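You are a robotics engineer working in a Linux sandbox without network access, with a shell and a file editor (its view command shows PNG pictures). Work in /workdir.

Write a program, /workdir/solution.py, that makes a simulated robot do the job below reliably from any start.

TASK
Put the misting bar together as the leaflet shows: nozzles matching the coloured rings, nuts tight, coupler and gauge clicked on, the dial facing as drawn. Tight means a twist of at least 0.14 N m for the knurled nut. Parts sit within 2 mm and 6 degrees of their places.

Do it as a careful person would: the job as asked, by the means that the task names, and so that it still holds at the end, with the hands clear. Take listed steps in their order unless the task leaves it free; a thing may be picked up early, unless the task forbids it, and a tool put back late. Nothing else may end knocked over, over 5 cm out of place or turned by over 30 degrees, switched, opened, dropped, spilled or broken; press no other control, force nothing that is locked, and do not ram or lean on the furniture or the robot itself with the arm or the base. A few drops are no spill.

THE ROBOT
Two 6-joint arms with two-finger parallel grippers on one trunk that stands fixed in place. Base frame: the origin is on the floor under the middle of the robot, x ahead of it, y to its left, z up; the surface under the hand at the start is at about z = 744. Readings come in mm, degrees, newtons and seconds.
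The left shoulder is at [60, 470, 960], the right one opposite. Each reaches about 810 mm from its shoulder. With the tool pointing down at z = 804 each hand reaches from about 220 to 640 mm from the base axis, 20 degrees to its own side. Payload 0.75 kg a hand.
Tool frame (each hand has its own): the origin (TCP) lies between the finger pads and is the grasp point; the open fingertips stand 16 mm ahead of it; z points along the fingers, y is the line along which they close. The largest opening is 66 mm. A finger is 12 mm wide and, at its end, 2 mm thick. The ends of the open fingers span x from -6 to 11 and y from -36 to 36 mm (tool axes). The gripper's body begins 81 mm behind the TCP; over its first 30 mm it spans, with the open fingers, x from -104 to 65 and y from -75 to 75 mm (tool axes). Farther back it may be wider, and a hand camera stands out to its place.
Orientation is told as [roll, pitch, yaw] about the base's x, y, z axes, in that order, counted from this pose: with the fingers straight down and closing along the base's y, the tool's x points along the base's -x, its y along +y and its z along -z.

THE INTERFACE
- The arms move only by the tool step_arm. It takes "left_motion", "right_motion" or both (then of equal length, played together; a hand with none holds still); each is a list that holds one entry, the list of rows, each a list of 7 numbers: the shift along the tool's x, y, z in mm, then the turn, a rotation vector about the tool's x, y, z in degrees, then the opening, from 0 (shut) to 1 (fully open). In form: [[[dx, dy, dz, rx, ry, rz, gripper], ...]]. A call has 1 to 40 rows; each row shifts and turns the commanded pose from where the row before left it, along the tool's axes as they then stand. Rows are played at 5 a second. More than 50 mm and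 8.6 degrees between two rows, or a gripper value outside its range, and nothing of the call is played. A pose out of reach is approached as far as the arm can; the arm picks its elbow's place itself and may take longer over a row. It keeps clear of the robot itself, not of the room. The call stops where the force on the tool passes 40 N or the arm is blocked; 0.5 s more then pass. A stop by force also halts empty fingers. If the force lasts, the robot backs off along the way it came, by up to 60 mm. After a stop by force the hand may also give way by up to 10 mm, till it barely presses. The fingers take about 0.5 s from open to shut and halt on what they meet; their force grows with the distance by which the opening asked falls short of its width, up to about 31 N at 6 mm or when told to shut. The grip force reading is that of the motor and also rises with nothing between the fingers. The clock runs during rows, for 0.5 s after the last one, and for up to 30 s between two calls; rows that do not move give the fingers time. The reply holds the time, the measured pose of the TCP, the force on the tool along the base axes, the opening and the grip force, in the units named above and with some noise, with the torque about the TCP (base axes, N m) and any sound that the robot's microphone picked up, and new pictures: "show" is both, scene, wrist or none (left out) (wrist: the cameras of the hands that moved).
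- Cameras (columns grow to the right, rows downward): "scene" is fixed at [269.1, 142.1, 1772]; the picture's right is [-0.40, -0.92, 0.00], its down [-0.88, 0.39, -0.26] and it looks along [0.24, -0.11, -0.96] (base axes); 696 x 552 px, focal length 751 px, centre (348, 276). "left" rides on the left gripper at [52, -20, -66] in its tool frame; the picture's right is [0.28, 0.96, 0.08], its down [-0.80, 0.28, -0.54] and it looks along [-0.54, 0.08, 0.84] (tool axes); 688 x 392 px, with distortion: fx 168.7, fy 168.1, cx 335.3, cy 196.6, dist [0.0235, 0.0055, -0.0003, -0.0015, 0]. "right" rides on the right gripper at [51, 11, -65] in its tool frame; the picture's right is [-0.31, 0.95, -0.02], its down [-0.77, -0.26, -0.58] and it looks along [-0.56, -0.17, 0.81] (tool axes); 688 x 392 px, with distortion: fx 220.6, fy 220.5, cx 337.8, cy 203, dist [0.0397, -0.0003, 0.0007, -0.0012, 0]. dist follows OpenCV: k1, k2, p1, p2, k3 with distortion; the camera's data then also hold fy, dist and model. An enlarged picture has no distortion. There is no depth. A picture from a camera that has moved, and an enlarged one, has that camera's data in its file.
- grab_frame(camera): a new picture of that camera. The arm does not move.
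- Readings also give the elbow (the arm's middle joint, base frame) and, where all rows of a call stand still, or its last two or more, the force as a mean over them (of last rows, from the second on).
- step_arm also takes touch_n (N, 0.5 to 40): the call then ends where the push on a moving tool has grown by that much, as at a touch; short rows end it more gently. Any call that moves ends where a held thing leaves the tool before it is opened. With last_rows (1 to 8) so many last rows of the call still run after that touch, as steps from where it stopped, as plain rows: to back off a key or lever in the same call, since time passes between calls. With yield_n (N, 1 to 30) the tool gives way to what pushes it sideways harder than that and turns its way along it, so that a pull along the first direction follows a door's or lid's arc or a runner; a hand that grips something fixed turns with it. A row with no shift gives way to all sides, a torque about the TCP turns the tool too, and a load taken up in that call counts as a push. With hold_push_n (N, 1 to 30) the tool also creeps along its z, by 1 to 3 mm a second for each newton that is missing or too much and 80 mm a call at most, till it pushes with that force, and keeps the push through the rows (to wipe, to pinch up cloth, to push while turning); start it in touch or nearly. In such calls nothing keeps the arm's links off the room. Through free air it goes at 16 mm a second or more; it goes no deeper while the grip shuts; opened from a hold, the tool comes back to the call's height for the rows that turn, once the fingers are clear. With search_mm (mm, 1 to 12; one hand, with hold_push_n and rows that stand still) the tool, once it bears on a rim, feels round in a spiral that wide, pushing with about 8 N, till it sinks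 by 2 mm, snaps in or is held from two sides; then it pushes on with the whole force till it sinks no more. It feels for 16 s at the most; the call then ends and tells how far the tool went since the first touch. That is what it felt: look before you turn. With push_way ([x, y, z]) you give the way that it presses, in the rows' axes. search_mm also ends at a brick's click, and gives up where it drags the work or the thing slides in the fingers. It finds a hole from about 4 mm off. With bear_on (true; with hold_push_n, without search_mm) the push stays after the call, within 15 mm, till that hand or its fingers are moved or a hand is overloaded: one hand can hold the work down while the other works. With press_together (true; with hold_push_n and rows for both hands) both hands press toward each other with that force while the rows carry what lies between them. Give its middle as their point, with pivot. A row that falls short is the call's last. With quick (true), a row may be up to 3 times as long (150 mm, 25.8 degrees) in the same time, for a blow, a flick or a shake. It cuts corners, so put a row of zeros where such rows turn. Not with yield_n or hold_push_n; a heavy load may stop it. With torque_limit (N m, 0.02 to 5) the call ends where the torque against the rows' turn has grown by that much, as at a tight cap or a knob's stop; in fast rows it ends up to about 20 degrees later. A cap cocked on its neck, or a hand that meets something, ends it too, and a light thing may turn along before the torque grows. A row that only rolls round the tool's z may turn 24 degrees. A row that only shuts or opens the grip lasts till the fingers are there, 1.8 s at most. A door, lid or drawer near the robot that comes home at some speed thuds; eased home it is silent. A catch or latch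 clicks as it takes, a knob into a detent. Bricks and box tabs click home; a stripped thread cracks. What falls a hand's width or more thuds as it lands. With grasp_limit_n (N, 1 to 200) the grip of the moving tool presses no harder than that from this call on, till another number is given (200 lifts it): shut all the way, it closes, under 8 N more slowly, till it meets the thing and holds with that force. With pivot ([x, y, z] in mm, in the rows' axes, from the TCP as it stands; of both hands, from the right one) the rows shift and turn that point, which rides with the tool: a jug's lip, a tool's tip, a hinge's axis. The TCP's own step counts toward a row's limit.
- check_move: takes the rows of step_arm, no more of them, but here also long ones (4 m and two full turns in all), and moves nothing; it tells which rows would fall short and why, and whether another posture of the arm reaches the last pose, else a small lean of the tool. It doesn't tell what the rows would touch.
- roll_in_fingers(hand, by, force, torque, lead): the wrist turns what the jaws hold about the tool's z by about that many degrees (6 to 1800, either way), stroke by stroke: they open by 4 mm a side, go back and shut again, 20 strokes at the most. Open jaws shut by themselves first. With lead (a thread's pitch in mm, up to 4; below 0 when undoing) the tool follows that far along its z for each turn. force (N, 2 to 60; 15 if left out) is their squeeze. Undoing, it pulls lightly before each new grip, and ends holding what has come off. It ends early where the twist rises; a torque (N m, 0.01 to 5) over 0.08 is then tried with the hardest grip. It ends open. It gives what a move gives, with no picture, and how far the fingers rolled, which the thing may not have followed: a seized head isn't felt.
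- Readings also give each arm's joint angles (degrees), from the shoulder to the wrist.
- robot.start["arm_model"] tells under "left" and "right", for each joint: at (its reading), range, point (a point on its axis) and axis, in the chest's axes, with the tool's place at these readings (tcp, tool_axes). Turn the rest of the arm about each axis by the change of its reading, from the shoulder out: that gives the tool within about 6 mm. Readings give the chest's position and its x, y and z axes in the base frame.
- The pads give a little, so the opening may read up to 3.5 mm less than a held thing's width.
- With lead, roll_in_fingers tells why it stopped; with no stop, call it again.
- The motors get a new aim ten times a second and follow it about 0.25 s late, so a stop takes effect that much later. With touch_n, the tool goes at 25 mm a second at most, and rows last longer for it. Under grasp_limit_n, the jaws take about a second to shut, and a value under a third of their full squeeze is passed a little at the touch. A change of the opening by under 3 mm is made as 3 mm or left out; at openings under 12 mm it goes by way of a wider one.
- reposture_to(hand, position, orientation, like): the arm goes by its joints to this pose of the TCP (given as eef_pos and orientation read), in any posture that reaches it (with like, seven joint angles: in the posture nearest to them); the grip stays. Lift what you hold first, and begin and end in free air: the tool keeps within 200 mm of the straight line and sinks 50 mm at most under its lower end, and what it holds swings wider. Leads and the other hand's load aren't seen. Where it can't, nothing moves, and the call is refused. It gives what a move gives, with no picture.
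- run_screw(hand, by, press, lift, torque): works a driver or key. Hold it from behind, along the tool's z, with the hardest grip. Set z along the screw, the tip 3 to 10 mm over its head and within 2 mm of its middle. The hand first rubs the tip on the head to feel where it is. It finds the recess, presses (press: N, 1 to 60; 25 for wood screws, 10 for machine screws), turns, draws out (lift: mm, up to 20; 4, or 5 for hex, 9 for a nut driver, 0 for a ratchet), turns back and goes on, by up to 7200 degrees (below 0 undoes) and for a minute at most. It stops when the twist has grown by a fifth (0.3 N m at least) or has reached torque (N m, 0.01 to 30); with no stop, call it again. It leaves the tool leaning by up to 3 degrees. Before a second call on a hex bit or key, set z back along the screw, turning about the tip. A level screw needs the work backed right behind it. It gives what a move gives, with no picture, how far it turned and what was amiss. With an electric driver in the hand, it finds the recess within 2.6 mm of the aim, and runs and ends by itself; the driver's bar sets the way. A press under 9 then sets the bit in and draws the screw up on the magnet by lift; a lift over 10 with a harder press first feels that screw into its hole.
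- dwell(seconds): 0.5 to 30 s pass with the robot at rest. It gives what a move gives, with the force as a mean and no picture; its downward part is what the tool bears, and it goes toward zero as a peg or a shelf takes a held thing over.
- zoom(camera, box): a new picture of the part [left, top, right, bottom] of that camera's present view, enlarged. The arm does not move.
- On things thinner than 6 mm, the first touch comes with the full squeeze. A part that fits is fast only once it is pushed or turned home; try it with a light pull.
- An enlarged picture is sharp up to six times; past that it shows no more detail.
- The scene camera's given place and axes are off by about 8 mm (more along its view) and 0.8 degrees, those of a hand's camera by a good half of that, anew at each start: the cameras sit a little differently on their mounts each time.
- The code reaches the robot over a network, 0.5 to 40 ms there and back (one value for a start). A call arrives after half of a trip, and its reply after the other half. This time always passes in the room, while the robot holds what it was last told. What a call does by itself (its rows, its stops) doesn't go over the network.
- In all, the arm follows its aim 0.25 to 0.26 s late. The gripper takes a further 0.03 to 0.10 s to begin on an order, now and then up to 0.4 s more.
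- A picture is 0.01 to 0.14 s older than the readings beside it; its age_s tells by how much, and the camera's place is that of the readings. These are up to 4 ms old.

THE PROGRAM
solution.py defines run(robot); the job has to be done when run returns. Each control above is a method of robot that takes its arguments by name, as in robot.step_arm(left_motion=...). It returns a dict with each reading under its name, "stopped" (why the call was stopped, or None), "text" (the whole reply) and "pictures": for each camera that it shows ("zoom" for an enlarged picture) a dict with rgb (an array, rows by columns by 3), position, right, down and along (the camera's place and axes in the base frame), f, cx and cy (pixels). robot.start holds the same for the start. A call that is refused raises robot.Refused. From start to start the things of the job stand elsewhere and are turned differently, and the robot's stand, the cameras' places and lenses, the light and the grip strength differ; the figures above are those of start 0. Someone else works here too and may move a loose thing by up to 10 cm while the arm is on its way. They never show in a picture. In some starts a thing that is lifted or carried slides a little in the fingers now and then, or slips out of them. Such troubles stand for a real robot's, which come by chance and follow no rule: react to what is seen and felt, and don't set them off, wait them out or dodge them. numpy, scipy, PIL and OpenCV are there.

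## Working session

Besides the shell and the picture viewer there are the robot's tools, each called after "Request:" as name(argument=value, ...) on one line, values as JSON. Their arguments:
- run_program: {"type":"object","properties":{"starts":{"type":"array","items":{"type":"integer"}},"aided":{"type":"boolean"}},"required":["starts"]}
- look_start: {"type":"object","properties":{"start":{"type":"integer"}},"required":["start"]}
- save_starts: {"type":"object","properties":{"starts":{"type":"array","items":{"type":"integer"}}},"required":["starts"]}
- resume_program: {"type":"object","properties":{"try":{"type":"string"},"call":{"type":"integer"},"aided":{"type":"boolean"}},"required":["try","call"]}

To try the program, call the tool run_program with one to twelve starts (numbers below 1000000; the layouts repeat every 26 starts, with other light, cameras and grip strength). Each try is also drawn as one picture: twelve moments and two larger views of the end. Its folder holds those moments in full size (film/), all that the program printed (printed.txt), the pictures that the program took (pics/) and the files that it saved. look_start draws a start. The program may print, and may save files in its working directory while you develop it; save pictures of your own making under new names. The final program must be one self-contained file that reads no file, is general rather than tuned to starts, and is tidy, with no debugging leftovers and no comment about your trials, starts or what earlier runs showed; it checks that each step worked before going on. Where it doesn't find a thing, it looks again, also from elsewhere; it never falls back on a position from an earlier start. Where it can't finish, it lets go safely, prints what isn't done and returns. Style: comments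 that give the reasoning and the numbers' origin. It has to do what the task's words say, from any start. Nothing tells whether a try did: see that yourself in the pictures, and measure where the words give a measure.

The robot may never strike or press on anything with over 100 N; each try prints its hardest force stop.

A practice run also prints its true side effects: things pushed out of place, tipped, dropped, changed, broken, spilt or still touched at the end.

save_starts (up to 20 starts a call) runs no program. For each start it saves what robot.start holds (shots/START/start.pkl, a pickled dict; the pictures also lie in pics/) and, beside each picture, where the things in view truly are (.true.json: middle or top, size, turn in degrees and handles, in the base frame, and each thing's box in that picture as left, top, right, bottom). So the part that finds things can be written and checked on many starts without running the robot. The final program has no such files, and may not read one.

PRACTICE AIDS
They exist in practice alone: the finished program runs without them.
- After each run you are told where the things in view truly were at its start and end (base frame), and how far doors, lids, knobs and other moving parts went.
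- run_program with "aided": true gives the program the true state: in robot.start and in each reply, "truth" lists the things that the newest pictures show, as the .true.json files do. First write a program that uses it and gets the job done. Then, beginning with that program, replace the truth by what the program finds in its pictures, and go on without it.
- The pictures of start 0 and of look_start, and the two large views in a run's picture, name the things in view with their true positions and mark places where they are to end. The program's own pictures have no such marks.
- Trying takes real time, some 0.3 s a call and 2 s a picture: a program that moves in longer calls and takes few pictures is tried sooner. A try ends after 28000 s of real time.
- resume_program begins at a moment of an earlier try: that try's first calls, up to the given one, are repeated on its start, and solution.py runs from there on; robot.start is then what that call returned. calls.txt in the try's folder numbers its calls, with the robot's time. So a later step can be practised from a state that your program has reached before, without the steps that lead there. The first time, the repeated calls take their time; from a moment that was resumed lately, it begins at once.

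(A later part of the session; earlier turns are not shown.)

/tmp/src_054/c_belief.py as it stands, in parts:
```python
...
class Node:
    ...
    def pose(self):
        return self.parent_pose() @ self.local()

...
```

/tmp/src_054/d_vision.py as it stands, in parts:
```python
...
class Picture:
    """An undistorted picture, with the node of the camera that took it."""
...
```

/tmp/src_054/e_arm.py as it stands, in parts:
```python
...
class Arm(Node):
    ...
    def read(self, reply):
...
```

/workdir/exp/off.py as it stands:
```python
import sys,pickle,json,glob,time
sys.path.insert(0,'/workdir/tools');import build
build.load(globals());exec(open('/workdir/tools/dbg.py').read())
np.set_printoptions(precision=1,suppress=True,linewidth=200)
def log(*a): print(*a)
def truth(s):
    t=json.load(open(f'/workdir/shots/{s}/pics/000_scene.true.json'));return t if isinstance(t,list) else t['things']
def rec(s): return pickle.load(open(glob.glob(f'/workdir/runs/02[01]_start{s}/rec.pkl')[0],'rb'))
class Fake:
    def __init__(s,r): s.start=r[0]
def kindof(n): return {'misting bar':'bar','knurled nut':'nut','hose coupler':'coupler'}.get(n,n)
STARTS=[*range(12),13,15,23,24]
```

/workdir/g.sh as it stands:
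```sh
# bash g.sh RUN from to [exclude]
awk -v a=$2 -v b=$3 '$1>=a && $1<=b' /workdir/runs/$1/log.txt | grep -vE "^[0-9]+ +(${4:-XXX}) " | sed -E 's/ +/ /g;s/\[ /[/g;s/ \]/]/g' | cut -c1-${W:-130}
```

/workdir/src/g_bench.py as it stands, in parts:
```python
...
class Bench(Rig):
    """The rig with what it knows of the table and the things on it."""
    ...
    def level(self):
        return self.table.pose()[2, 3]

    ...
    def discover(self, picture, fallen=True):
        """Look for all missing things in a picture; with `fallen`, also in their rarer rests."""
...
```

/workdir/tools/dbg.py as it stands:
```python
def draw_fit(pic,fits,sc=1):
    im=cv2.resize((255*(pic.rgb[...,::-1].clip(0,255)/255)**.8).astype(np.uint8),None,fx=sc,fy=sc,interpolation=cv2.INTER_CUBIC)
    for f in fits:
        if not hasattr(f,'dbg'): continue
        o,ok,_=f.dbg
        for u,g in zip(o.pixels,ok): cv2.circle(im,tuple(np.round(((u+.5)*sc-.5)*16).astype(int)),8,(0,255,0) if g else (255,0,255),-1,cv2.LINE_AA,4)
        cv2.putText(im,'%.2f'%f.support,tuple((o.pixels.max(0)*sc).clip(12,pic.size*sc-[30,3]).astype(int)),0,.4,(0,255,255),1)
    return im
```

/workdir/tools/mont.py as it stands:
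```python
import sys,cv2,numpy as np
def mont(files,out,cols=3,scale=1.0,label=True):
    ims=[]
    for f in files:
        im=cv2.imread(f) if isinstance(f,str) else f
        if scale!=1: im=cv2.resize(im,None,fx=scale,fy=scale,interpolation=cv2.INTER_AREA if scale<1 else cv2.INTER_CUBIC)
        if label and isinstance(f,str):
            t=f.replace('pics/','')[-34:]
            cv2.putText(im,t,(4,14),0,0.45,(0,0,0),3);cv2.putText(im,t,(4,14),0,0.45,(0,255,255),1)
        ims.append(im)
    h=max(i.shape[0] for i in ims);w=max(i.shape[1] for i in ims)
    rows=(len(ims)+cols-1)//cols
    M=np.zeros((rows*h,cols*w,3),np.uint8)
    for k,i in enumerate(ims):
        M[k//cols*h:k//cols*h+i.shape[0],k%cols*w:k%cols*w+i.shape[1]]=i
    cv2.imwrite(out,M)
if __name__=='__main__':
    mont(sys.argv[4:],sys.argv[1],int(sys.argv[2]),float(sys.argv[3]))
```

```bash
cd /workdir && cat > /tmp/t.py <<'E'
exec(open('/workdir/exp/off.py').read())
def note_fit(p,f,tag=''):
    if not tag: print(f.thing.kind,'%.2f'%f.support,f.thing.pose()[:3,3],b.belief.mean[b.scene.slot].round(2),f.move)
r=rec(13);b=Bench(Fake(r));last=r[0]
for n,k,rep in r[1:]:
    if 'left_eef_pos' in rep: last=rep
    if n=='grab_frame': break
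for h in b.hands:h.read(last)
b.discover(Picture(rep['pictures']['scene'],b.scene),False);print(b.belief.mean[b.scene.slot],b.level())
E
python3 /tmp/t.py
```

```text
leaflet 1.00 [689.8  62.8 744. ] [0. 0. 0. 0. 0. 0.] [ 0.4  0.5 -0.2  0.7 -0.5 -0.1]
red nozzle 1.00 [ 293.9 -365.9  744. ] [0. 0. 0. 0. 0. 0.] [ 0.  -0.   0.1 -0.   0.  -0.4]
strainer 0.94 [628.1 267.9 742.5] [ 0.   0.   2.3 -0.2  0.  -0. ] [-0.  -0.  -0.1 -0.3 -0.2 -0.6]
nut 1.00 [ 540.7 -416.3  739.7] [ 0.   0.   6.8 -0.2 -0.  -0. ] [ 0.2  0.1  0.  -0.  -0.  -0.2]
nut 1.00 [ 485. -451.  739.] [ 0.   0.   7.9 -0.3 -0.1 -0. ] [-0.1 -0.1  0.1  0.   0.  -0.1]
nut 0.75 [ 623.2 -187.4  738.6] [ 0.   0.   8.5 -0.2 -0.  -0. ] [-0.1  0.1  0.1  0.1 -0.1 -0. ]
[ 0.   0.   8.3 -0.3 -0.1 -0. ] 738.6639179779761
```

Request:
run_program(starts=[2023,2027,1045,1086,2034,2035,2036,2037,2038,2039,2040,2041])

```text
start 2023: the program ran to its end; ended at 2173 s after 1084 calls; force stops 0; side effects: none; picture: runs/071_start2023/film.png
truly, at the start (base frame, mm): misting bar middle [533.0, 31.0, 767.0], turned -90.0 degrees; strainer middle [333.0, 232.0, 754.0], turned -135.0 degrees; red nozzle middle [371.0, -309.0, 745.0], turned -114.0 degrees; strainer middle [329.0, 119.0, 754.0], turned 13.0 degrees; yellow nozzle middle [382.0, -406.0, 745.0], turned 134.0 degrees; strainer middle [477.0, 323.0, 754.0], turned -11.0 degrees; green nozzle middle [341.0, 196.0, 745.0], turned -104.0 degrees; strainer middle [604.0, 79.0, 754.0], turned 85.0 degrees; green nozzle middle [385.0, -53.0, 745.0], turned -171.0 degrees; strainer middle [443.0, 326.0, 754.0], turned 154.0 degrees; yellow nozzle middle [614.0, -169.0, 745.0], turned 137.0 degrees; knurled nut middle [401.0, -361.0, 746.0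], turned 54.0 degrees; knurled nut middle [444.0, 15.0, 746.0], turned -92.0 degrees; knurled nut middle [368.0, -269.0, 746.0], turned 13.0 degrees; knurled nut middle [329.0, -237.0, 746.0], turned -14.0 degrees; knurled nut middle [536.0, -233.0, 746.0], turned -32.0 degrees
truly, at the end (base frame, mm): misting bar middle [530.0, 28.0, 767.0], turned -91.0 degrees; yellow nozzle middle [527.0, -91.0, 818.0], turned 80.0 degrees; green nozzle middle [529.0, 29.0, 818.0], turned 176.0 degrees; green nozzle middle [528.0, -31.0, 818.0], turned -161.0 degrees; knurled nut middle [528.0, -32.0, 804.0], turned 8.0 degrees; knurled nut middle [530.0, 28.0, 804.0], turned -34.0 degrees; knurled nut middle [527.0, -92.0, 804.0], turned -137.0 degrees; knurled nut middle [531.0, 88.0, 804.0], turned -27.0 degrees; hose coupler middle [534.0, 216.0, 804.0], turned 39.0 degrees; pressure gauge middle [525.0, -160.0, 816.0], turned -91.0 degrees; strainer holder middle [408.0, 189.0, 745.0], turned -94.0 degrees
The misting bar is assembled.

start 2027: the program ran to its end; ended at 2238 s after 1076 calls; force stops 0; side effects: none; picture: runs/071_start2027/film.png
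truly, at the start (base frame, mm): misting bar middle [525.0, 39.0, 772.0], turned -95.0 degrees; strainer middle [477.0, 300.0, 758.0], turned -19.0 degrees; red nozzle middle [617.0, 26.0, 749.0], turned 134.0 degrees; strainer middle [446.0, 197.0, 758.0], turned -108.0 degrees; yellow nozzle middle [296.0, -191.0, 749.0], turned 97.0 degrees; strainer middle [389.0, -86.0, 758.0], turned -96.0 degrees; green nozzle middle [303.0, 232.0, 749.0], turned -59.0 degrees; strainer middle [599.0, 300.0, 758.0], turned -42.0 degrees; green nozzle middle [357.0, -406.0, 749.0], turned -43.0 degrees; strainer middle [410.0, -171.0, 758.0], turned 153.0 degrees; yellow nozzle middle [319.0, -250.0, 749.0], turned 140.0 degrees; knurled nut middle [405.0, 24.0, 751.0], turned 173.0 degrees; knurled nut middle [306.0, 310.0, 751.0], turned 139.0 degrees; knurled nut middle [356.0, -115.0, 751.0], turned 138.0 degrees; knurled nut middle [448.0, -243.0, 751.0], turned -73.0 degrees; knurled nut middle [426.0, -70.0, 751.0], turned 173.0 degrees
truly, at the end (base frame, mm): misting bar middle [512.0, 48.0, 772.0], turned -97.0 degrees; red nozzle middle [526.0, 167.0, 822.0], turned 75.0 degrees; yellow nozzle middle [519.0, 107.0, 822.0], turned 91.0 degrees; green nozzle middle [512.0, 49.0, 822.0], turned -140.0 degrees; green nozzle middle [505.0, -11.0, 822.0], turned -131.0 degrees; yellow nozzle middle [499.0, -71.0, 822.0], turned 62.0 degrees; knurled nut middle [519.0, 108.0, 809.0], turned 79.0 degrees; knurled nut middle [526.0, 167.0, 809.0], turned -112.0 degrees; knurled nut middle [512.0, 48.0, 809.0], turned -179.0 degrees; knurled nut middle [498.0, -71.0, 809.0], turned -24.0 degrees; knurled nut middle [505.0, -11.0, 809.0], turned -134.0 degrees; hose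 coupler middle [534.0, 235.0, 809.0], turned 93.0 degrees; pressure gauge middle [491.0, -139.0, 820.0], turned -97.0 degrees; strainer holder middle [392.0, 185.0, 750.0], turned -92.0 degrees
The misting bar is assembled.

start 1045: the program ran to its end; ended at 1935 s after 906 calls; force stops 0; side effects: none; picture: runs/071_start1045/film.png
truly, at the start (base frame, mm): misting bar middle [461.0, -73.0, 762.0], turned -76.0 degrees; strainer middle [262.0, -420.0, 749.0], turned 51.0 degrees; red nozzle middle [385.0, 166.0, 740.0], turned -58.0 degrees; strainer middle [340.0, 318.0, 749.0], turned -128.0 degrees; yellow nozzle middle [563.0, -168.0, 740.0], turned -11.0 degrees; strainer middle [344.0, 266.0, 749.0], turned 20.0 degrees; green nozzle middle [621.0, -358.0, 740.0], turned -124.0 degrees; strainer middle [302.0, -260.0, 749.0], turned 51.0 degrees; green nozzle middle [259.0, 130.0, 740.0], turned 161.0 degrees; strainer middle [549.0, -134.0, 749.0], turned -81.0 degrees; yellow nozzle middle [352.0, -245.0, 740.0], turned -155.0 degrees; knurled nut middle [537.0, -442.0, 741.0], turned -165.0 degrees; knurled nut middle [562.0, -307.0, 741.0], turned 147.0 degrees; knurled nut middle [377.0, -160.0, 741.0], turned 128.0 degrees; knurled nut middle [422.0, -370.0, 741.0], turned 63.0 degrees; knurled nut middle [283.0, -113.0, 741.0], turned -71.0 degrees
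truly, at the end (base frame, mm): misting bar middle [455.0, -76.0, 762.0], turned -81.0 degrees; red nozzle middle [434.0, 42.0, 813.0], turned -20.0 degrees; yellow nozzle middle [444.0, -17.0, 813.0], turned -53.0 degrees; green nozzle middle [454.0, -76.0, 813.0], turned 121.0 degrees; green nozzle middle [464.0, -135.0, 813.0], turned 3.0 degrees; yellow nozzle middle [474.0, -194.0, 813.0], turned 130.0 degrees; knurled nut middle [464.0, -135.0, 799.0], turned 128.0 degrees; knurled nut middle [455.0, -76.0, 799.0], turned 57.0 degrees; knurled nut middle [445.0, -17.0, 799.0], turned -167.0 degrees; knurled nut middle [474.0, -194.0, 799.0], turned -7.0 degrees; knurled nut middle [435.0, 42.0, 799.0], turned -65.0 degrees; hose coupler middle [424.0, 109.0, 799.0], turned -138.0 degrees; pressure gauge middle [485.0, -261.0, 811.0], turned -81.0 degrees
The misting bar is assembled.

start 1086: the program ran to its end; ended at 2183 s after 1040 calls; force stops 0; side effects: none; picture: runs/071_start1086/film.png
truly, at the start (base frame, mm): misting bar middle [522.0, -7.0, 769.0], turned -82.0 degrees; strainer middle [417.0, -38.0, 755.0], turned 10.0 degrees; red nozzle middle [308.0, -6.0, 746.0], turned 89.0 degrees; strainer middle [246.0, 290.0, 755.0], turned -58.0 degrees; yellow nozzle middle [426.0, 53.0, 746.0], turned 63.0 degrees; strainer middle [662.0, 275.0, 755.0], turned -40.0 degrees; green nozzle middle [308.0, 47.0, 746.0], turned 72.0 degrees; strainer middle [531.0, 298.0, 755.0], turned 45.0 degrees; green nozzle middle [315.0, -65.0, 746.0], turned 16.0 degrees; strainer middle [272.0, 191.0, 755.0], turned -90.0 degrees; yellow nozzle middle [631.0, -50.0, 746.0], turned 11.0 degrees; knurled nut middle [383.0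, -210.0, 747.0], turned -14.0 degrees; knurled nut middle [427.0, -402.0, 747.0], turned 108.0 degrees; knurled nut middle [300.0, -263.0, 747.0], turned 82.0 degrees; knurled nut middle [304.0, 124.0, 747.0], turned 29.0 degrees; knurled nut middle [406.0, -326.0, 747.0], turned -8.0 degrees
truly, at the end (base frame, mm): misting bar middle [500.0, -15.0, 769.0], turned -89.0 degrees; red nozzle middle [497.0, 105.0, 819.0], turned 43.0 degrees; yellow nozzle middle [498.0, 45.0, 819.0], turned -58.0 degrees; green nozzle middle [499.0, -15.0, 819.0], turned 100.0 degrees; green nozzle middle [500.0, -74.0, 819.0], turned 61.0 degrees; yellow nozzle middle [501.0, -135.0, 819.0], turned -71.0 degrees; knurled nut middle [500.0, -15.0, 805.0], turned -44.0 degrees; knurled nut middle [499.0, 45.0, 805.0], turned 120.0 degrees; knurled nut middle [501.0, -75.0, 805.0], turned -5.0 degrees; knurled nut middle [498.0, 105.0, 805.0], turned -39.0 degrees; knurled nut middle [502.0, -135.0, 805.0], turned 65.0 degrees; hose coupler middle [496.0, 173.0, 806.0], turned 60.0 degrees; pressure gauge middle [503.0, -203.0, 817.0], turned -88.0 degrees
The misting bar is assembled.

start 2034: the program ran to its end; ended at 2120 s after 1034 calls; force stops 0; side effects: none; picture: runs/071_start2034/film.png
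truly, at the start (base frame, mm): misting bar middle [496.0, -49.0, 765.0], turned -108.0 degrees; strainer middle [433.0, 275.0, 751.0], turned 45.0 degrees; red nozzle middle [373.0, -141.0, 742.0], turned 180.0 degrees; strainer middle [344.0, -105.0, 751.0], turned -122.0 degrees; yellow nozzle middle [291.0, -238.0, 742.0], turned -105.0 degrees; strainer middle [271.0, 50.0, 751.0], turned -5.0 degrees; green nozzle middle [475.0, 256.0, 742.0], turned -45.0 degrees; strainer middle [647.0, 173.0, 751.0], turned -167.0 degrees; green nozzle middle [417.0, -38.0, 742.0], turned 163.0 degrees; strainer middle [564.0, 216.0, 751.0], turned 79.0 degrees; yellow nozzle middle [324.0, 151.0, 742.0], turned 68.0 degrees; knurled nut middle [444.0, -427.0, 744.0], turned 16.0 degrees; knurled nut middle [433.0, -295.0, 744.0], turned -77.0 degrees; knurled nut middle [347.0, -192.0, 744.0], turned -114.0 degrees; knurled nut middle [327.0, 50.0, 744.0], turned -175.0 degrees; knurled nut middle [678.0, -395.0, 744.0], turned -91.0 degrees
truly, at the end (base frame, mm): misting bar middle [491.0, -56.0, 765.0], turned -109.0 degrees; red nozzle middle [529.0, 58.0, 815.0], turned -177.0 degrees; yellow nozzle middle [452.0, -169.0, 815.0], turned 151.0 degrees; green nozzle middle [490.0, -55.0, 815.0], turned -94.0 degrees; green nozzle middle [471.0, -112.0, 815.0], turned 129.0 degrees; yellow nozzle middle [510.0, 1.0, 815.0], turned 10.0 degrees; knurled nut middle [491.0, -56.0, 802.0], turned 38.0 degrees; knurled nut middle [452.0, -169.0, 802.0], turned 120.0 degrees; knurled nut middle [471.0, -112.0, 802.0], turned -48.0 degrees; knurled nut middle [530.0, 58.0, 802.0], turned 155.0 degrees; knurled nut middle [510.0, 1.0, 802.0], turned -43.0 degrees; hose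 coupler middle [552.0, 122.0, 802.0], turned 101.0 degrees; pressure gauge middle [430.0, -233.0, 813.0], turned -110.0 degrees
The misting bar is assembled.

start 2035: the program ran to its end; ended at 2135 s after 1036 calls; force stops 0; side effects: none; picture: runs/071_start2035/film.png
truly, at the start (base frame, mm): misting bar middle [490.0, 49.0, 778.0], turned -90.0 degrees; strainer middle [363.0, 49.0, 765.0], turned 156.0 degrees; red nozzle middle [694.0, -142.0, 756.0], turned 145.0 degrees; strainer middle [285.0, 26.0, 765.0], turned 95.0 degrees; yellow nozzle middle [322.0, -155.0, 756.0], turned -96.0 degrees; strainer middle [364.0, -17.0, 765.0], turned -72.0 degrees; green nozzle middle [333.0, -255.0, 756.0], turned -44.0 degrees; strainer middle [262.0, 200.0, 765.0], turned 10.0 degrees; green nozzle middle [400.0, -255.0, 756.0], turned -151.0 degrees; strainer middle [400.0, 362.0, 765.0], turned -102.0 degrees; yellow nozzle middle [412.0, -33.0, 756.0], turned 15.0 degrees; knurled nut middle [595.0, 145.0, 757.0], turned -18.0 degrees; knurled nut middle [494.0, -201.0, 757.0], turned 164.0 degrees; knurled nut middle [297.0, -47.0, 757.0], turned 103.0 degrees; knurled nut middle [299.0, 366.0, 757.0], turned -47.0 degrees; knurled nut middle [365.0, -71.0, 757.0], turned 66.0 degrees
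truly, at the end (base frame, mm): misting bar middle [491.0, 47.0, 778.0], turned -93.0 degrees; red nozzle middle [497.0, 167.0, 829.0], turned -14.0 degrees; yellow nozzle middle [484.0, -73.0, 829.0], turned -36.0 degrees; green nozzle middle [487.0, -13.0, 829.0], turned -102.0 degrees; green nozzle middle [490.0, 47.0, 829.0], turned -174.0 degrees; yellow nozzle middle [494.0, 107.0, 829.0], turned -4.0 degrees; knurled nut middle [491.0, 47.0, 815.0], turned -52.0 degrees; knurled nut middle [488.0, -13.0, 815.0], turned 174.0 degrees; knurled nut middle [498.0, 167.0, 815.0], turned 79.0 degrees; knurled nut middle [495.0, 107.0, 815.0], turned 87.0 degrees; knurled nut middle [484.0, -73.0, 815.0], turned 109.0 degrees; hose coupler middle [502.0, 235.0, 815.0], turned 34.0 degrees; pressure gauge middle [480.0, -141.0, 827.0], turned -93.0 degrees; strainer holder middle [331.0, 220.0, 756.0], turned -73.0 degrees
The misting bar is assembled.

start 2036: the program ran to its end; ended at 2017 s after 942 calls; force stops 0; side effects: none; picture: runs/071_start2036/film.png
truly, at the start (base frame, mm): misting bar middle [533.0, -6.0, 764.0], turned -96.0 degrees; strainer middle [335.0, 72.0, 751.0], turned -111.0 degrees; red nozzle middle [651.0, -71.0, 742.0], turned -112.0 degrees; strainer middle [398.0, 320.0, 751.0], turned -85.0 degrees; yellow nozzle middle [621.0, -271.0, 742.0], turned -84.0 degrees; strainer middle [658.0, 135.0, 751.0], turned 91.0 degrees; green nozzle middle [441.0, -213.0, 742.0], turned -5.0 degrees; strainer middle [601.0, 254.0, 751.0], turned 90.0 degrees; green nozzle middle [382.0, -146.0, 742.0], turned -73.0 degrees; strainer middle [314.0, -158.0, 751.0], turned -139.0 degrees; yellow nozzle middle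 [347.0, -323.0, 742.0], turned -61.0 degrees; knurled nut middle [629.0, 14.0, 743.0], turned 125.0 degrees; knurled nut middle [450.0, 206.0, 743.0], turned 159.0 degrees; knurled nut middle [514.0, -319.0, 743.0], turned 21.0 degrees; knurled nut middle [541.0, -270.0, 743.0], turned 162.0 degrees; knurled nut middle [616.0, -353.0, 743.0], turned -130.0 degrees
truly, at the end (base frame, mm): misting bar middle [481.0, 18.0, 764.0], turned -96.0 degrees; red nozzle middle [493.0, 137.0, 815.0], turned -139.0 degrees; yellow nozzle middle [486.0, 78.0, 815.0], turned -92.0 degrees; green nozzle middle [474.0, -41.0, 815.0], turned -65.0 degrees; green nozzle middle [480.0, 18.0, 815.0], turned -23.0 degrees; yellow nozzle middle [468.0, -101.0, 815.0], turned -144.0 degrees; knurled nut middle [487.0, 78.0, 801.0], turned 59.0 degrees; knurled nut middle [493.0, 138.0, 801.0], turned 105.0 degrees; knurled nut middle [468.0, -101.0, 801.0], turned 62.0 degrees; knurled nut middle [474.0, -41.0, 801.0], turned -159.0 degrees; knurled nut middle [481.0, 18.0, 801.0], turned -97.0 degrees; hose coupler middle [500.0, 205.0, 801.0], turned 101.0 degrees; pressure gauge middle [461.0, -169.0, 813.0], turned -97.0 degrees
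The misting bar is assembled.

start 2037: the program ran to its end; ended at 2112 s after 1030 calls; force stops 0; side effects: none; picture: runs/071_start2037/film.png
truly, at the start (base frame, mm): misting bar middle [535.0, 148.0, 771.0], turned -94.0 degrees; strainer middle [361.0, 304.0, 758.0], turned -1.0 degrees; red nozzle middle [398.0, 99.0, 749.0], turned 145.0 degrees; strainer middle [386.0, 145.0, 758.0], turned -38.0 degrees; yellow nozzle middle [314.0, 131.0, 749.0], turned 8.0 degrees; strainer middle [617.0, 220.0, 758.0], turned 140.0 degrees; green nozzle middle [637.0, -40.0, 749.0], turned 99.0 degrees; strainer middle [629.0, 151.0, 758.0], turned 95.0 degrees; green nozzle middle [440.0, 83.0, 749.0], turned -19.0 degrees; strainer middle [460.0, 226.0, 758.0], turned -84.0 degrees; yellow nozzle middle [342.0, 257.0, 749.0], turned 152.0 degrees; knurled nut middle [411.0, -97.0, 750.0], turned -93.0 degrees; knurled nut middle [396.0, -193.0, 750.0], turned -2.0 degrees; knurled nut middle [496.0, -197.0, 750.0], turned 4.0 degrees; knurled nut middle [361.0, -32.0, 750.0], turned -72.0 degrees; knurled nut middle [264.0, -97.0, 750.0], turned 149.0 degrees
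truly, at the end (base frame, mm): misting bar middle [511.0, 158.0, 771.0], turned -92.0 degrees; red nozzle middle [514.0, 278.0, 822.0], turned 55.0 degrees; yellow nozzle middle [513.0, 218.0, 822.0], turned 59.0 degrees; green nozzle middle [510.0, 99.0, 822.0], turned 127.0 degrees; green nozzle middle [511.0, 158.0, 822.0], turned -66.0 degrees; yellow nozzle middle [508.0, 39.0, 822.0], turned 90.0 degrees; knurled nut middle [515.0, 278.0, 808.0], turned -116.0 degrees; knurled nut middle [513.0, 218.0, 808.0], turned -29.0 degrees; knurled nut middle [508.0, 39.0, 808.0], turned -16.0 degrees; knurled nut middle [511.0, 158.0, 808.0], turned -57.0 degrees; knurled nut middle [510.0, 98.0, 808.0], turned -143.0 degrees; hose coupler middle [517.0, 346.0, 808.0], turned 21.0 degrees; pressure gauge middle [506.0, -29.0, 820.0], turned -92.0 degrees; strainer holder middle [417.0, 307.0, 749.0], turned -94.0 degrees; clementine middle [378.0, -780.0, 769.0], turned -103.0 degrees
The misting bar is assembled.

start 2038: the program ran to its end; ended at 1848 s after 855 calls; force stops 0; side effects: none; picture: runs/071_start2038/film.png
truly, at the start (base frame, mm): misting bar middle [501.0, 208.0, 767.0], turned -97.0 degrees; strainer middle [573.0, 99.0, 754.0], turned 158.0 degrees; red nozzle middle [411.0, -71.0, 745.0], turned 128.0 degrees; strainer middle [619.0, 327.0, 754.0], turned 74.0 degrees; yellow nozzle middle [450.0, -170.0, 745.0], turned 69.0 degrees; strainer middle [331.0, 328.0, 754.0], turned 169.0 degrees; green nozzle middle [394.0, 93.0, 745.0], turned 121.0 degrees; strainer middle [498.0, 518.0, 754.0], turned 32.0 degrees; green nozzle middle [382.0, 60.0, 745.0], turned 146.0 degrees; strainer middle [305.0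, 258.0, 754.0], turned 143.0 degrees; yellow nozzle middle [337.0, 124.0, 745.0], turned -100.0 degrees; knurled nut middle [380.0, -177.0, 746.0], turned 16.0 degrees; knurled nut middle [596.0, 62.0, 746.0], turned -87.0 degrees; knurled nut middle [278.0, 18.0, 746.0], turned 29.0 degrees; knurled nut middle [596.0, 268.0, 746.0], turned -73.0 degrees; knurled nut middle [582.0, 407.0, 746.0], turned -84.0 degrees
truly, at the end (base frame, mm): misting bar middle [479.0, 214.0, 767.0], turned -94.0 degrees; red nozzle middle [487.0, 333.0, 818.0], turned 100.0 degrees; yellow nozzle middle [470.0, 95.0, 818.0], turned 122.0 degrees; green nozzle middle [479.0, 214.0, 818.0], turned -5.0 degrees; green nozzle middle [474.0, 155.0, 818.0], turned 56.0 degrees; yellow nozzle middle [483.0, 273.0, 818.0], turned 152.0 degrees; knurled nut middle [470.0, 94.0, 804.0], turned 64.0 degrees; knurled nut middle [475.0, 154.0, 804.0], turned -135.0 degrees; knurled nut middle [487.0, 334.0, 804.0], turned -56.0 degrees; knurled nut middle [479.0, 214.0, 804.0], turned -159.0 degrees; knurled nut middle [483.0, 274.0, 804.0], turned -173.0 degrees; hose coupler middle [492.0, 402.0, 805.0], turned 73.0 degrees; pressure gauge middle [466.0, 26.0, 816.0], turned -94.0 degrees; strainer holder middle [418.0, 410.0, 745.0], turned -95.0 degrees; clementine middle [381.0, -712.0, 765.0], turned -102.0 degrees; clementine middle [448.0, -717.0, 765.0], turned -140.0 degrees
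The misting bar is assembled.

start 2039: the program ran to its end; ended at 2125 s after 1052 calls; force stops 0; side effects: none; picture: runs/071_start2039/film.png
truly, at the start (base frame, mm): misting bar middle [514.0, -76.0, 776.0], turned -102.0 degrees; strainer middle [354.0, -57.0, 762.0], turned 24.0 degrees; red nozzle middle [567.0, -302.0, 753.0], turned -141.0 degrees; strainer middle [412.0, 229.0, 762.0], turned 36.0 degrees; yellow nozzle middle [297.0, 68.0, 753.0], turned -52.0 degrees; strainer middle [589.0, 179.0, 762.0], turned 89.0 degrees; green nozzle middle [563.0, -474.0, 753.0], turned 28.0 degrees; strainer middle [651.0, 171.0, 762.0], turned 57.0 degrees; green nozzle middle [329.0, -311.0, 753.0], turned 101.0 degrees; strainer middle [323.0, 105.0, 762.0], turned -120.0 degrees; yellow nozzle middle [641.0, -345.0, 753.0], turned 180.0 degrees; knurled nut middle [393.0, -184.0, 755.0], turned 138.0 degrees; knurled nut middle [474.0, 172.0, 755.0], turned 124.0 degrees; knurled nut middle [406.0, -250.0, 755.0], turned -125.0 degrees; knurled nut middle [411.0, -548.0, 755.0], turned 171.0 degrees; knurled nut middle [451.0, -387.0, 755.0], turned 104.0 degrees
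truly, at the end (base frame, mm): misting bar middle [510.0, -82.0, 776.0], turned -107.0 degrees; red nozzle middle [544.0, 33.0, 826.0], turned 152.0 degrees; yellow nozzle middle [475.0, -196.0, 826.0], turned 153.0 degrees; green nozzle middle [492.0, -138.0, 826.0], turned -74.0 degrees; green nozzle middle [509.0, -82.0, 826.0], turned -154.0 degrees; yellow nozzle middle [526.0, -24.0, 826.0], turned -138.0 degrees; knurled nut middle [492.0, -139.0, 813.0], turned 33.0 degrees; knurled nut middle [544.0, 33.0, 813.0], turned 69.0 degrees; knurled nut middle [475.0, -196.0, 813.0], turned 130.0 degrees; knurled nut middle [527.0, -24.0, 813.0], turned 176.0 degrees; knurled nut middle [510.0, -82.0, 813.0], turned 89.0 degrees; hose coupler middle [564.0, 98.0, 813.0], turned 104.0 degrees; pressure gauge middle [455.0, -261.0, 824.0], turned -106.0 degrees
The misting bar is assembled.

start 2040: the program ran to its end; ended at 2213 s after 1097 calls; force stops 0; side effects: none; picture: runs/071_start2040/film.png
truly, at the start (base frame, mm): misting bar middle [544.0, 101.0, 771.0], turned -83.0 degrees; strainer middle [467.0, 43.0, 758.0], turned 28.0 degrees; red nozzle middle [401.0, 21.0, 749.0], turned 4.0 degrees; strainer middle [537.0, 340.0, 758.0], turned -93.0 degrees; yellow nozzle middle [367.0, 170.0, 749.0], turned -85.0 degrees; strainer middle [532.0, 442.0, 758.0], turned 111.0 degrees; green nozzle middle [592.0, -217.0, 749.0], turned 140.0 degrees; strainer middle [451.0, -15.0, 758.0], turned 159.0 degrees; green nozzle middle [531.0, -200.0, 749.0], turned -164.0 degrees; strainer middle [369.0, 124.0, 758.0], turned 149.0 degrees; yellow nozzle middle [483.0, -302.0, 749.0], turned 89.0 degrees; knurled nut middle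 [335.0, -343.0, 750.0], turned -72.0 degrees; knurled nut middle [356.0, -11.0, 750.0], turned -121.0 degrees; knurled nut middle [681.0, -203.0, 750.0], turned 72.0 degrees; knurled nut middle [703.0, -144.0, 750.0], turned 94.0 degrees; knurled nut middle [306.0, -193.0, 750.0], turned -9.0 degrees
truly, at the end (base frame, mm): misting bar middle [528.0, 103.0, 771.0], turned -89.0 degrees; red nozzle middle [525.0, 222.0, 822.0], turned 6.0 degrees; yellow nozzle middle [526.0, 162.0, 822.0], turned 31.0 degrees; green nozzle middle [528.0, 103.0, 822.0], turned 110.0 degrees; green nozzle middle [529.0, 43.0, 822.0], turned -120.0 degrees; yellow nozzle middle [531.0, -17.0, 822.0], turned 67.0 degrees; knurled nut middle [528.0, 103.0, 808.0], turned -113.0 degrees; knurled nut middle [527.0, 163.0, 808.0], turned -117.0 degrees; knurled nut middle [531.0, -17.0, 808.0], turned 85.0 degrees; knurled nut middle [529.0, 43.0, 808.0], turned 64.0 degrees; knurled nut middle [525.0, 223.0, 808.0], turned -32.0 degrees; hose coupler middle [524.0, 291.0, 809.0], turned 93.0 degrees; pressure gauge middle [533.0, -85.0, 820.0], turned -89.0 degrees; strainer holder middle [432.0, 219.0, 749.0], turned -89.0 degrees
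The misting bar is assembled.

start 2041: the program ran to its end; ended at 2226 s after 1089 calls; force stops 0; side effects: none; picture: runs/071_start2041/film.png
truly, at the start (base frame, mm): misting bar middle [526.0, -26.0, 772.0], turned -100.0 degrees; strainer middle [626.0, 264.0, 758.0], turned -86.0 degrees; red nozzle middle [286.0, -380.0, 749.0], turned 55.0 degrees; strainer middle [315.0, -62.0, 758.0], turned 23.0 degrees; yellow nozzle middle [295.0, 76.0, 749.0], turned -55.0 degrees; strainer middle [298.0, -6.0, 758.0], turned 44.0 degrees; green nozzle middle [408.0, 324.0, 749.0], turned 76.0 degrees; strainer middle [360.0, -34.0, 758.0], turned -32.0 degrees; green nozzle middle [382.0, -90.0, 749.0], turned 103.0 degrees; strainer middle [383.0, -159.0, 758.0], turned 21.0 degrees; yellow nozzle middle [324.0, 127.0, 749.0], turned -124.0 degrees; knurled nut middle [371.0, 13.0, 750.0], turned 67.0 degrees; knurled nut middle [443.0, 273.0, 750.0], turned -96.0 degrees; knurled nut middle [528.0, -404.0, 750.0], turned 95.0 degrees; knurled nut middle [471.0, -434.0, 750.0], turned 121.0 degrees; knurled nut middle [510.0, -294.0, 750.0], turned 47.0 degrees
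truly, at the end (base frame, mm): misting bar middle [521.0, -34.0, 772.0], turned -104.0 degrees; red nozzle middle [550.0, 82.0, 822.0], turned -156.0 degrees; yellow nozzle middle [493.0, -150.0, 822.0], turned 166.0 degrees; green nozzle middle [521.0, -34.0, 822.0], turned -11.0 degrees; green nozzle middle [507.0, -92.0, 822.0], turned 122.0 degrees; yellow nozzle middle [535.0, 24.0, 822.0], turned 176.0 degrees; knurled nut middle [536.0, 24.0, 808.0], turned 128.0 degrees; knurled nut middle [550.0, 82.0, 808.0], turned -137.0 degrees; knurled nut middle [507.0, -92.0, 808.0], turned 149.0 degrees; knurled nut middle [493.0, -151.0, 808.0], turned 16.0 degrees; knurled nut middle [521.0, -34.0, 808.0], turned 37.0 degrees; hose coupler middle [567.0, 148.0, 809.0], turned 95.0 degrees; pressure gauge middle [476.0, -217.0, 820.0], turned -104.0 degrees
The misting bar is assembled.
```

```bash
cd /workdir && python3 tools/summ.py 071 420 | sed -E 's/[0-9]+ landed [12] \[[^]]*\] ; //g'; grep -h "align [1-9]" runs/071*/log.txt; grep -c align runs/071*/log.txt | tr '\n' ' '; ls runs/071_start2023/film | tail -4
```

```text
== 071_start1045 strokes 24 3:0.28 2:0.30 5:0.40 5:0.27 5:0.40
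1 align 0 [177. 132. 10. 0. 70. 101. 0. 0. 0. 0.] ; 6 align 0 [554. 319. 0. 0. 0. 0. 0. 0. 0. 0.] ; 7 align 0 [661. 263. 0. 0. 0. 44. 0. 0. 0. 0.] ; 8 align 0 [442. 22. 0. 0. 0. 0. 0. 0. 0. 0.] ; 78 inserted strainer -60 2.44 ; 237 gone yellow nozzle [563.1 -172.3 730.9] ; 821 snap@22 ; 879 d
== 071_start1086 strokes 36 4:0.29 2:0.28 2:0.37 2:0.27 2:0.28
1 align 7 [73. 37. 94. 136. 0. 0. 160. 198. 0. 0.] ; 6 align 0 [614. 377. 0. 0. 0. 0. 0. 0. 0. 0.] ; 8 align 0 [466. 181. 0. 0. 0. 0. 0. 0. 0. 0.] ; 10 align 0 [641. 178. 0. 0. 0. 0. 0. 0. 0. 0.] ; 153 inserted strainer 120 3.06 ; 250 ROOM a yellow nozzle is out of reach 7.01 [-40. 0.] ; 375 gone coupler [371.9 333.1 750.] ; 398 TEXT step_arm heard: thud ; 401 unseated yell
== 071_start2023 strokes 44 5:0.27 2:0.28 6:0.35 5:0.32 4:0.34
1 align 0 [278. 134. 0. 0. 0. 0. 0. 0. 0. 0.] ; 6 align 0 [226. 12. 0. 0. 0. 0. 0. 0. 0. 0.] ; 7 align 0 [298. 1. 0. 0. 0. 0. 0. 0. 0. 0.] ; 8 align 0 [381. 8. 0. 0. 0. 0. 0. 0. 0. 0.] ; 9 align 0 [373. 0. 0. 0. 0. 0. 0. 0. 0. 0.] ; 10 align 0 [469. 14. 0. 0. 0. 0. 0. 0. 0. 0.] ; 115 gone strainer [593.2 77.5 737.2] ; 168 gone yellow nozzle [369.1 -406.6 736.9] ; 217 gone nut [434. 14.3 736.2] ; 251 landed 1 [0.4 3.2
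== 071_start2027 strokes 40 4:0.28 4:0.28 3:0.28 2:0.29 2:0.27
1 align 0 [360. 153. 0. 0. 0. 0. 0. 0. 0. 0.] ; 6 align 0 [437. 113. 0. 0. 0. 0. 0. 0. 0. 0.] ; 7 align 0 [523. 145. 47. 0. 0. 0. 0. 0. 0. 0.] ; 8 align 0 [378. 0. 0. 0. 0. 0. 0. 0. 0. 0.] ; 9 align 0 [615. 113. 0. 0. 0. 0. 0. 0. 0. 0.] ; 253 ROOM a red nozzle is out of reach 7.06 [-17.3 10.] ; 362 gone nut [352.8 -116.9 739.8] ; 967 snap@22 ; 1045 dial -1.00 164.91 181.95 ; 1068 snap@18
== 071_start2034 strokes 42 3:0.27 5:0.33 2:0.28 4:0.28 3:0.30
1 align 0 [351. 170. 0. 0. 0. 0. 0. 0. 0. 0.] ; 6 align 0 [457. 117. 0. 0. 0. 0. 0. 0. 0. 0.] ; 7 align 0 [644. 139. 0. 0. 0. 0. 0. 0. 0. 0.] ; 79 inserted strainer 60 2.81 ; 281 rims 0.044 0.044 ; 970 snap@26 ; 1007 dial -1.00 159.99 161.62 ; 1026 snap@22
== 071_start2035 strokes 35 4:0.29 4:0.27 4:0.72 6:0.26 3:0.27
1 align 0 [319. 173. 0. 0. 0. 0. 0. 0. 0. 0.] ; 6 align 0 [696. 353. 0. 0. 0. 0. 0. 0. 0. 0.] ; 8 align 0 [840. 295. 0. 0. 0. 0. 0. 0. 0. 0.] ; 164 gone nut [299.3 -49.3 746.9] ; 937 snap@22 ; 1009 dial -1.00 142.59 149.42 ; 1028 snap@18
== 071_start2036 strokes 30 6:0.25 5:0.43 2:0.32 4:0.27 3:0.27
1 align 0 [334. 125. 0. 0. 0. 0. 0. 0. 0. 0.] ; 6 align 0 [507. 126. 0. 0. 0. 0. 0. 0. 0. 0.] ; 7 align 0 [702. 147. 0. 0. 0. 0. 0. 0. 0. 0.] ; 14 gone red nozzle [660.4 -66.6 731.] ; 55 inserted strainer -120 2.00 ; 136 inserted strainer 120 2.00 ; 397 ROOM a nut is out of reach 15.10 [-60.6 35.] ; 413 unseated nut 0 ; 415 reseated nut 0 ; 881 snap@22 ; 914 dial -1.00 176.94 187.03 ; 934 snap@22
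== 071_start2037 strokes 33 2:0.27 4:0.27 6:0.29 5:0.29 4:0.29
1 align 0 [523. 309. 0. 0. 0. 0. 0. 0. 0. 0.] ; 6 align 0 [771. 348. 0. 0. 0. 0. 0. 0. 0. 0.] ; 19 gone gauge [640.3 63.7 754.6] ; 157 inserted strainer 60 3.39 ; 904 snap@22 ; 910 ROOM a gauge is out of reach 10.42 [-10. -17.3] ; 923 ROOM a gauge is out of reach 10.31 [-17.3 10.] ; 935 LEG gauge [638.6 68.4] left cost 22.4 to [381.6 5. 754.3] lean [35.8 35.] ; 1003 dial -1.00 129.82 159.50 ; 1022 snap@18
== 071_start2038 strokes 20 4:0.50 6:0.25 2:0.27 2:0.30 4:0.29
1 align 0 [328. 186. 0. 0. 0. 0. 0. 0. 0. 0.] ; 6 align 0 [666. 331. 0. 0. 0. 0. 0. 0. 0. 0.] ; 8 align 0 [777. 211. 0. 0. 0. 0. 0. 0. 0. 0.] ; 746 snap@22 ; 752 LEG gauge [594.3 -36.7] right cost 17.2 to [301.8 28.2 751.7] lean [45.7 46.3] ; 764 slid gauge 0.30 0.89 [5.4 -11.4 -6. -11. 0.8 -11.7] ; 828 dial -1.00 134.95 159.56 ; 847 snap@18
== 071_start2039 strokes 40 3:0.28 2:0.30 6:0.28 4:0.28 3:0.29
1 align 0 [423. 302. 0. 0. 0. 0. 0. 0. 0. 0.] ; 6 align 0 [655. 389. 0. 0. 0. 0. 0. 0. 0. 0.] ; 8 align 0 [319. 0. 0. 0. 0. 0. 0. 0. 0. 0.] ; 10 align 0 [608. 118. 0. 0. 0. 0. 0. 0. 0. 0.] ; 19 gone coupler [518.9 -401.4 756.7] ; 126 inserted strainer -60 2.52 ; 938 snap@22 ; 975 dial -1.00 35.22 155.67 ; 994 inserted gauge 188 10.45 ; 1024 dial -1.00 148.44 162.42 ; 1044 snap@22
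== 071_start2040 strokes 43 4:0.29 6:0.41 2:0.27 2:0.36 6:0.27
1 align 0 [494. 319. 0. 0. 0. 32. 0. 0. 0. 0.] ; 6 align 0 [719. 371. 0. 0. 0. 0. 0. 0. 0. 0.] ; 8 align 0 [641. 141. 0. 0. 0. 0. 0. 0. 0. 0.] ; 10 gone nut [729.6 -571.2 738.3] ; 19 gone strainer [458.7 40.8 737.7] ; 74 inserted strainer -60 2.56 ; 351 slid nut 0.31 0.83 [0.5 0.3 8.7 15.8 -17.7 -1.2] ; 351 seated True [0.5 0.3 8.7 15.8 -17.7 -1.2] ; 1013 snap@22 ; 1069 dial -1.00 124.10 149.27 ; 1089 snap@22
== 071_start2041 strokes 45 3:0.28 4:0.28 2:0.29 2:0.28 3:0.29
1 align 0 [250. 169. 0. 0. 134. 164. 0. 0. 0. 0.] ; 6 align 0 [599. 335. 0. 0. 0. 0. 0. 0. 0. 0.] ; 8 align 0 [643. 194. 0. 0. 0. 0. 0. 5. 0. 0.] ; 272 gone nut [470.5 -437.7 740.1] ; 1002 snap@22 ; 1062 dial -1.00 168.32 167.08 ; 1081 snap@18
1 align 7 [ 73.  37.  94. 136.   0.   0. 160. 198.   0.   0.]
runs/071_start1045/log.txt:4 runs/071_start1086/log.txt:4 runs/071_start2023/log.txt:6 runs/071_start2027/log.txt:5 runs/071_start2034/log.txt:3 runs/071_start2035/log.txt:3 runs/071_start2036/log.txt:3 runs/071_start2037/log.txt:2 runs/071_start2038/log.txt:3 runs/071_start2039/log.txt:4 runs/071_start2040/log.txt:3 runs/071_start2041/log.txt:3 08_1097s.png
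09_1426s.png
10_1767s.png
11_2173s.png
```

View /workdir/runs/071_start2023/film.png

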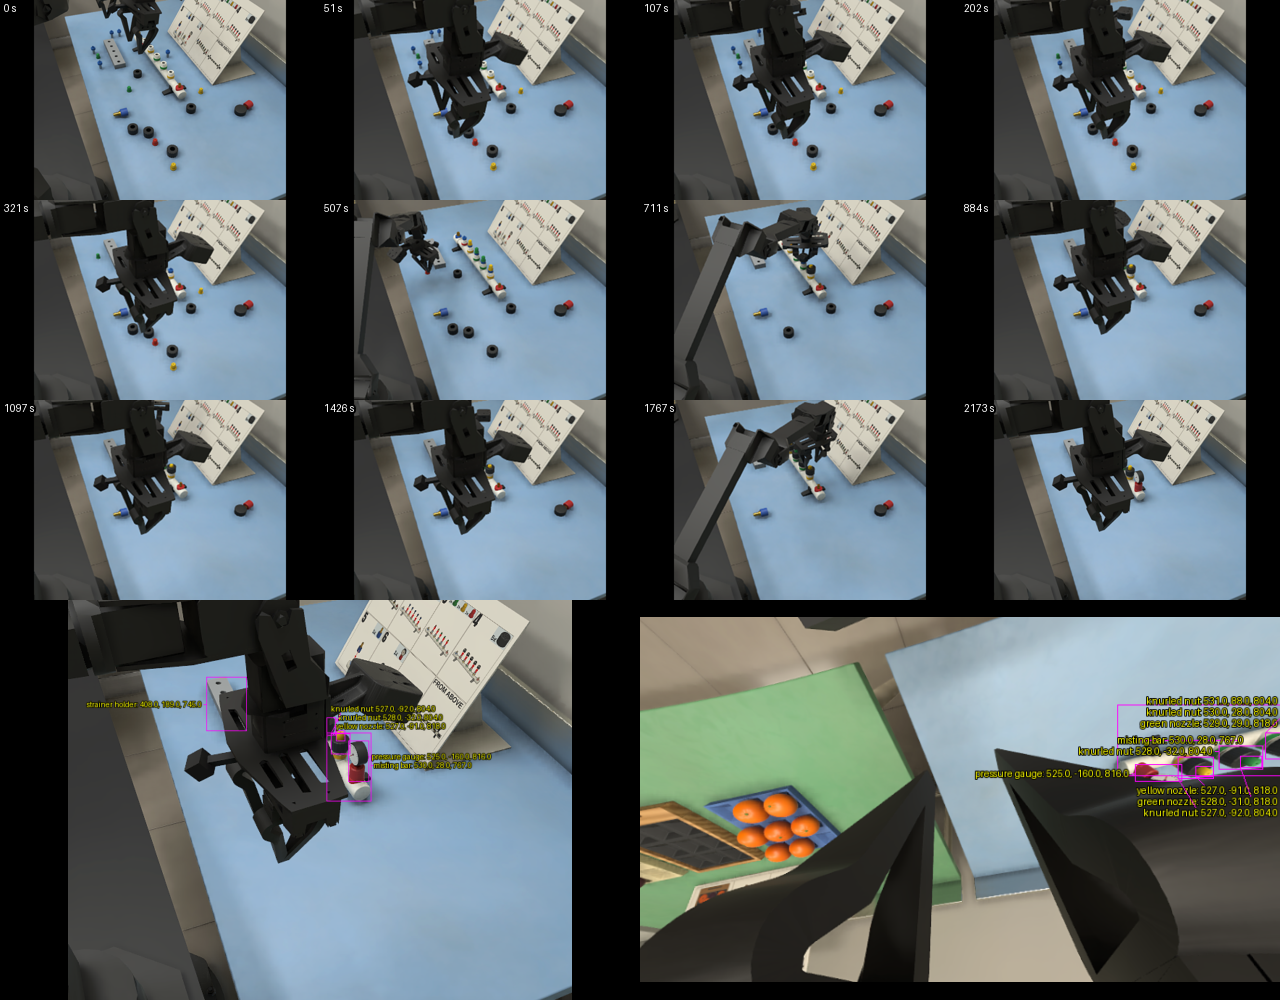

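```bash
cd /workdir && W=200 bash g.sh 071_start1086 380 440 "landed" | head -60; grep "see left" runs/071_start2023/log.txt | tail -2 | cut -c1-60; rm -f v/a.png; n=$(grep "see left" runs/071_start2023/log.txt | tail -1 | cut -d' ' -f1); python3 tools/mont.py v/a.png 2 1 runs/071_start2023/d$n.jpg runs/071_start1086/d0401.jpg
```

```text
380 land right [-0.1 -0.7 -8.4 -0.1 0.1 0.1] [0.9 2.2 1.3] 118.04 2.30
381 land right [-0.1 -0.7 -4.3 -0.3 0.3 -0.2] [2. -0.4 -0.1] 118.08 3.10
382 land right [-0.4 0.7 1.2 -0.3 0.2 -0.2] [1.6 0.5 1.1] 118.05 3.70
384 took nut 30.10 31.60
387 see right bar0.92/616 lea0.99/284 rac0.95/605 +cou0.88/156 cou0.80/151
388 see right nut0.99/78
388 land right [0.8 3.8 -15.5 1.3 -1.5 0.] [1.1 5. 6.8] 58.68 3.10
389 land right [0. -0.7 -6.8 0.2 0. 0.1] [0.9 4. 5.4] 60.69 3.30
390 land right [0.5 -1. -2.4 0.1 0.1 -0.3] [3.9 0.5 5.3] 61.10 2.40
391 land right [-0.9 0.5 0. 0. 0.1 -0.3] [3. 1.1 5.4] 61.25 3.50
392 sink [1.6 -0.6 28.5 -0.1 -0. 0.2] [0.5 2.9 6.3] [-0.4 0.4 1.9]
393 sink [0.7 -1. 23.2 -0.1 -0. 0.] [0.4 3.7 7.1] [2.8 2.3 2.]
394 sink [-0.4 -0.5 18.6 -0.3 0.3 0.1] [0.9 3.9 7.2] [-2.7 -3.1 1.7]
395 sink [-0.4 -0. 14.8 -0. 0. -0.] [1.2 3.9 6.4] [1.1 1.9 3.]
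396 sink [-0.9 0. 9.7 -0.1 0.2 0.1] [2. 3.8 7.1] [0.9 -0.3 2.2]
397 sink [-0.9 -0. 4. -0.3 0.4 0.3] [4. 2.6 8.3] [-3.3 -3.3 1.9]
398 TEXT step_arm heard: thud
398 sink [-0.4 -0.7 -0.1 -0.4 0.5 0.2] [4.3 3.1 7.9] [-12.4 -11.8 5.6]
398 inserted nut 0 -0.15
401 see right bar0.96/536 lea0.99/327 rac0.95/596 cou0.64/153
401 unseated yellow nozzle -60
402 see right nut0.98/118
402 seated True [-0.1 0. -0. -0.2 0.1 0.]
404 see scene yel0.00/46
405 see scene yel0.00/54
406 see scene 
407 see scene yel0.00/55
408 see scene yel0.00/54
409 see scene 
410 see scene yel0.00/55
412 see left bar0.92/1094 lea1.00/434 rac1.00/736 gau0.95/92 cou0.95/168 yel0.00/67 +yel1.00/69 yel1.00/69
412 LEG yellow nozzle [434.5 57.6] left cost 7.9 to [280. 25.7 746.8] lean [14.4 10.5]
415 see left bar0.96/415 rac0.91/212 yel1.00/73
415 land left [3. -5.2 -34.2 -1. -0.9 1.1] [3.3 -4.9 6.2] 66.33 1.70
416 land left [0.5 -1. -10.7 -0.2 -0.3 -0.1] [3.1 -6.3 7.6] 65.53 2.30
417 land left [0.1 -0.4 -4.6 -0.2 -0.3 0.] [3.2 -6.6 6.7] 65.26 3.60
418 land left [-0.1 -0.1 -0.5 -0.2 -0.2 -0.1] [3. -6.8 6.2] 65.17 2.40
420 took yellow nozzle 16.50 17.90
423 see left bar0.77/32 rac0.71/124
424 see left yel0.97/61
425 land left [3. 0.9 -28.3 -0.5 -0. 0.4] [2.8 0.9 -0.4] 71.04 1.60
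426 land left [-0.2 -1.2 -8. -0. 0.1 0.] [2.9 -0.3 1.7] 72.20 1.40
427 land left [0.4 -2.4 -0.9 -0.3 -0. -0.1] [0.1 -4.1 3.6] 72.22 2.70
427 land left [0.4 -2.4 -0.9 -0.3 -0. -0.1] [0.1 -4.1 3.6] 72.22 2.70
428 sink [-1. 2.5 1. 0.6 0.1 0.3] [1. -5.9 5.1] [-2.8 7.4 2.]
429 sink [-0.5 1.5 -1.2 0.6 0.1 0.3] [0.8 -5.7 5.3] [-2.9 7.4 3.3]
432 see left bar0.77/32 rac0.76/129 yel0.97/72
432 LEG yellow nozzle [279.9 27.] left cost 2.5 to -60 lean [44.4 55.]
434 see left yel0.95/73 nut1.00/107
434 land left [2.1 -3.1 -38.9 0.2 0.1 0.] [1.6 -2.5 1.8] 118.28 3.60
435 land left [1.2 -2.8 -9.8 -0.6 -0.3 0.1] [2.5 -4.5 5.] 116.89 3.70
436 land left [-0.7 -1. -2.6 -0.7 -0.3 -0.1] [1.6 -5.5 5.7] 116.09 3.90
437 land left [-0. -0.2 -0.8 -0.7 -0.3 -0.1] [1.5 -5.7 5.] 115.96 3.90
439 took yellow nozzle 12.10 13.50
995   see left bar1.00/452 lea1.00/159 cou0.94/103
1060   see left bar1.00/350 lea1.00/170
```

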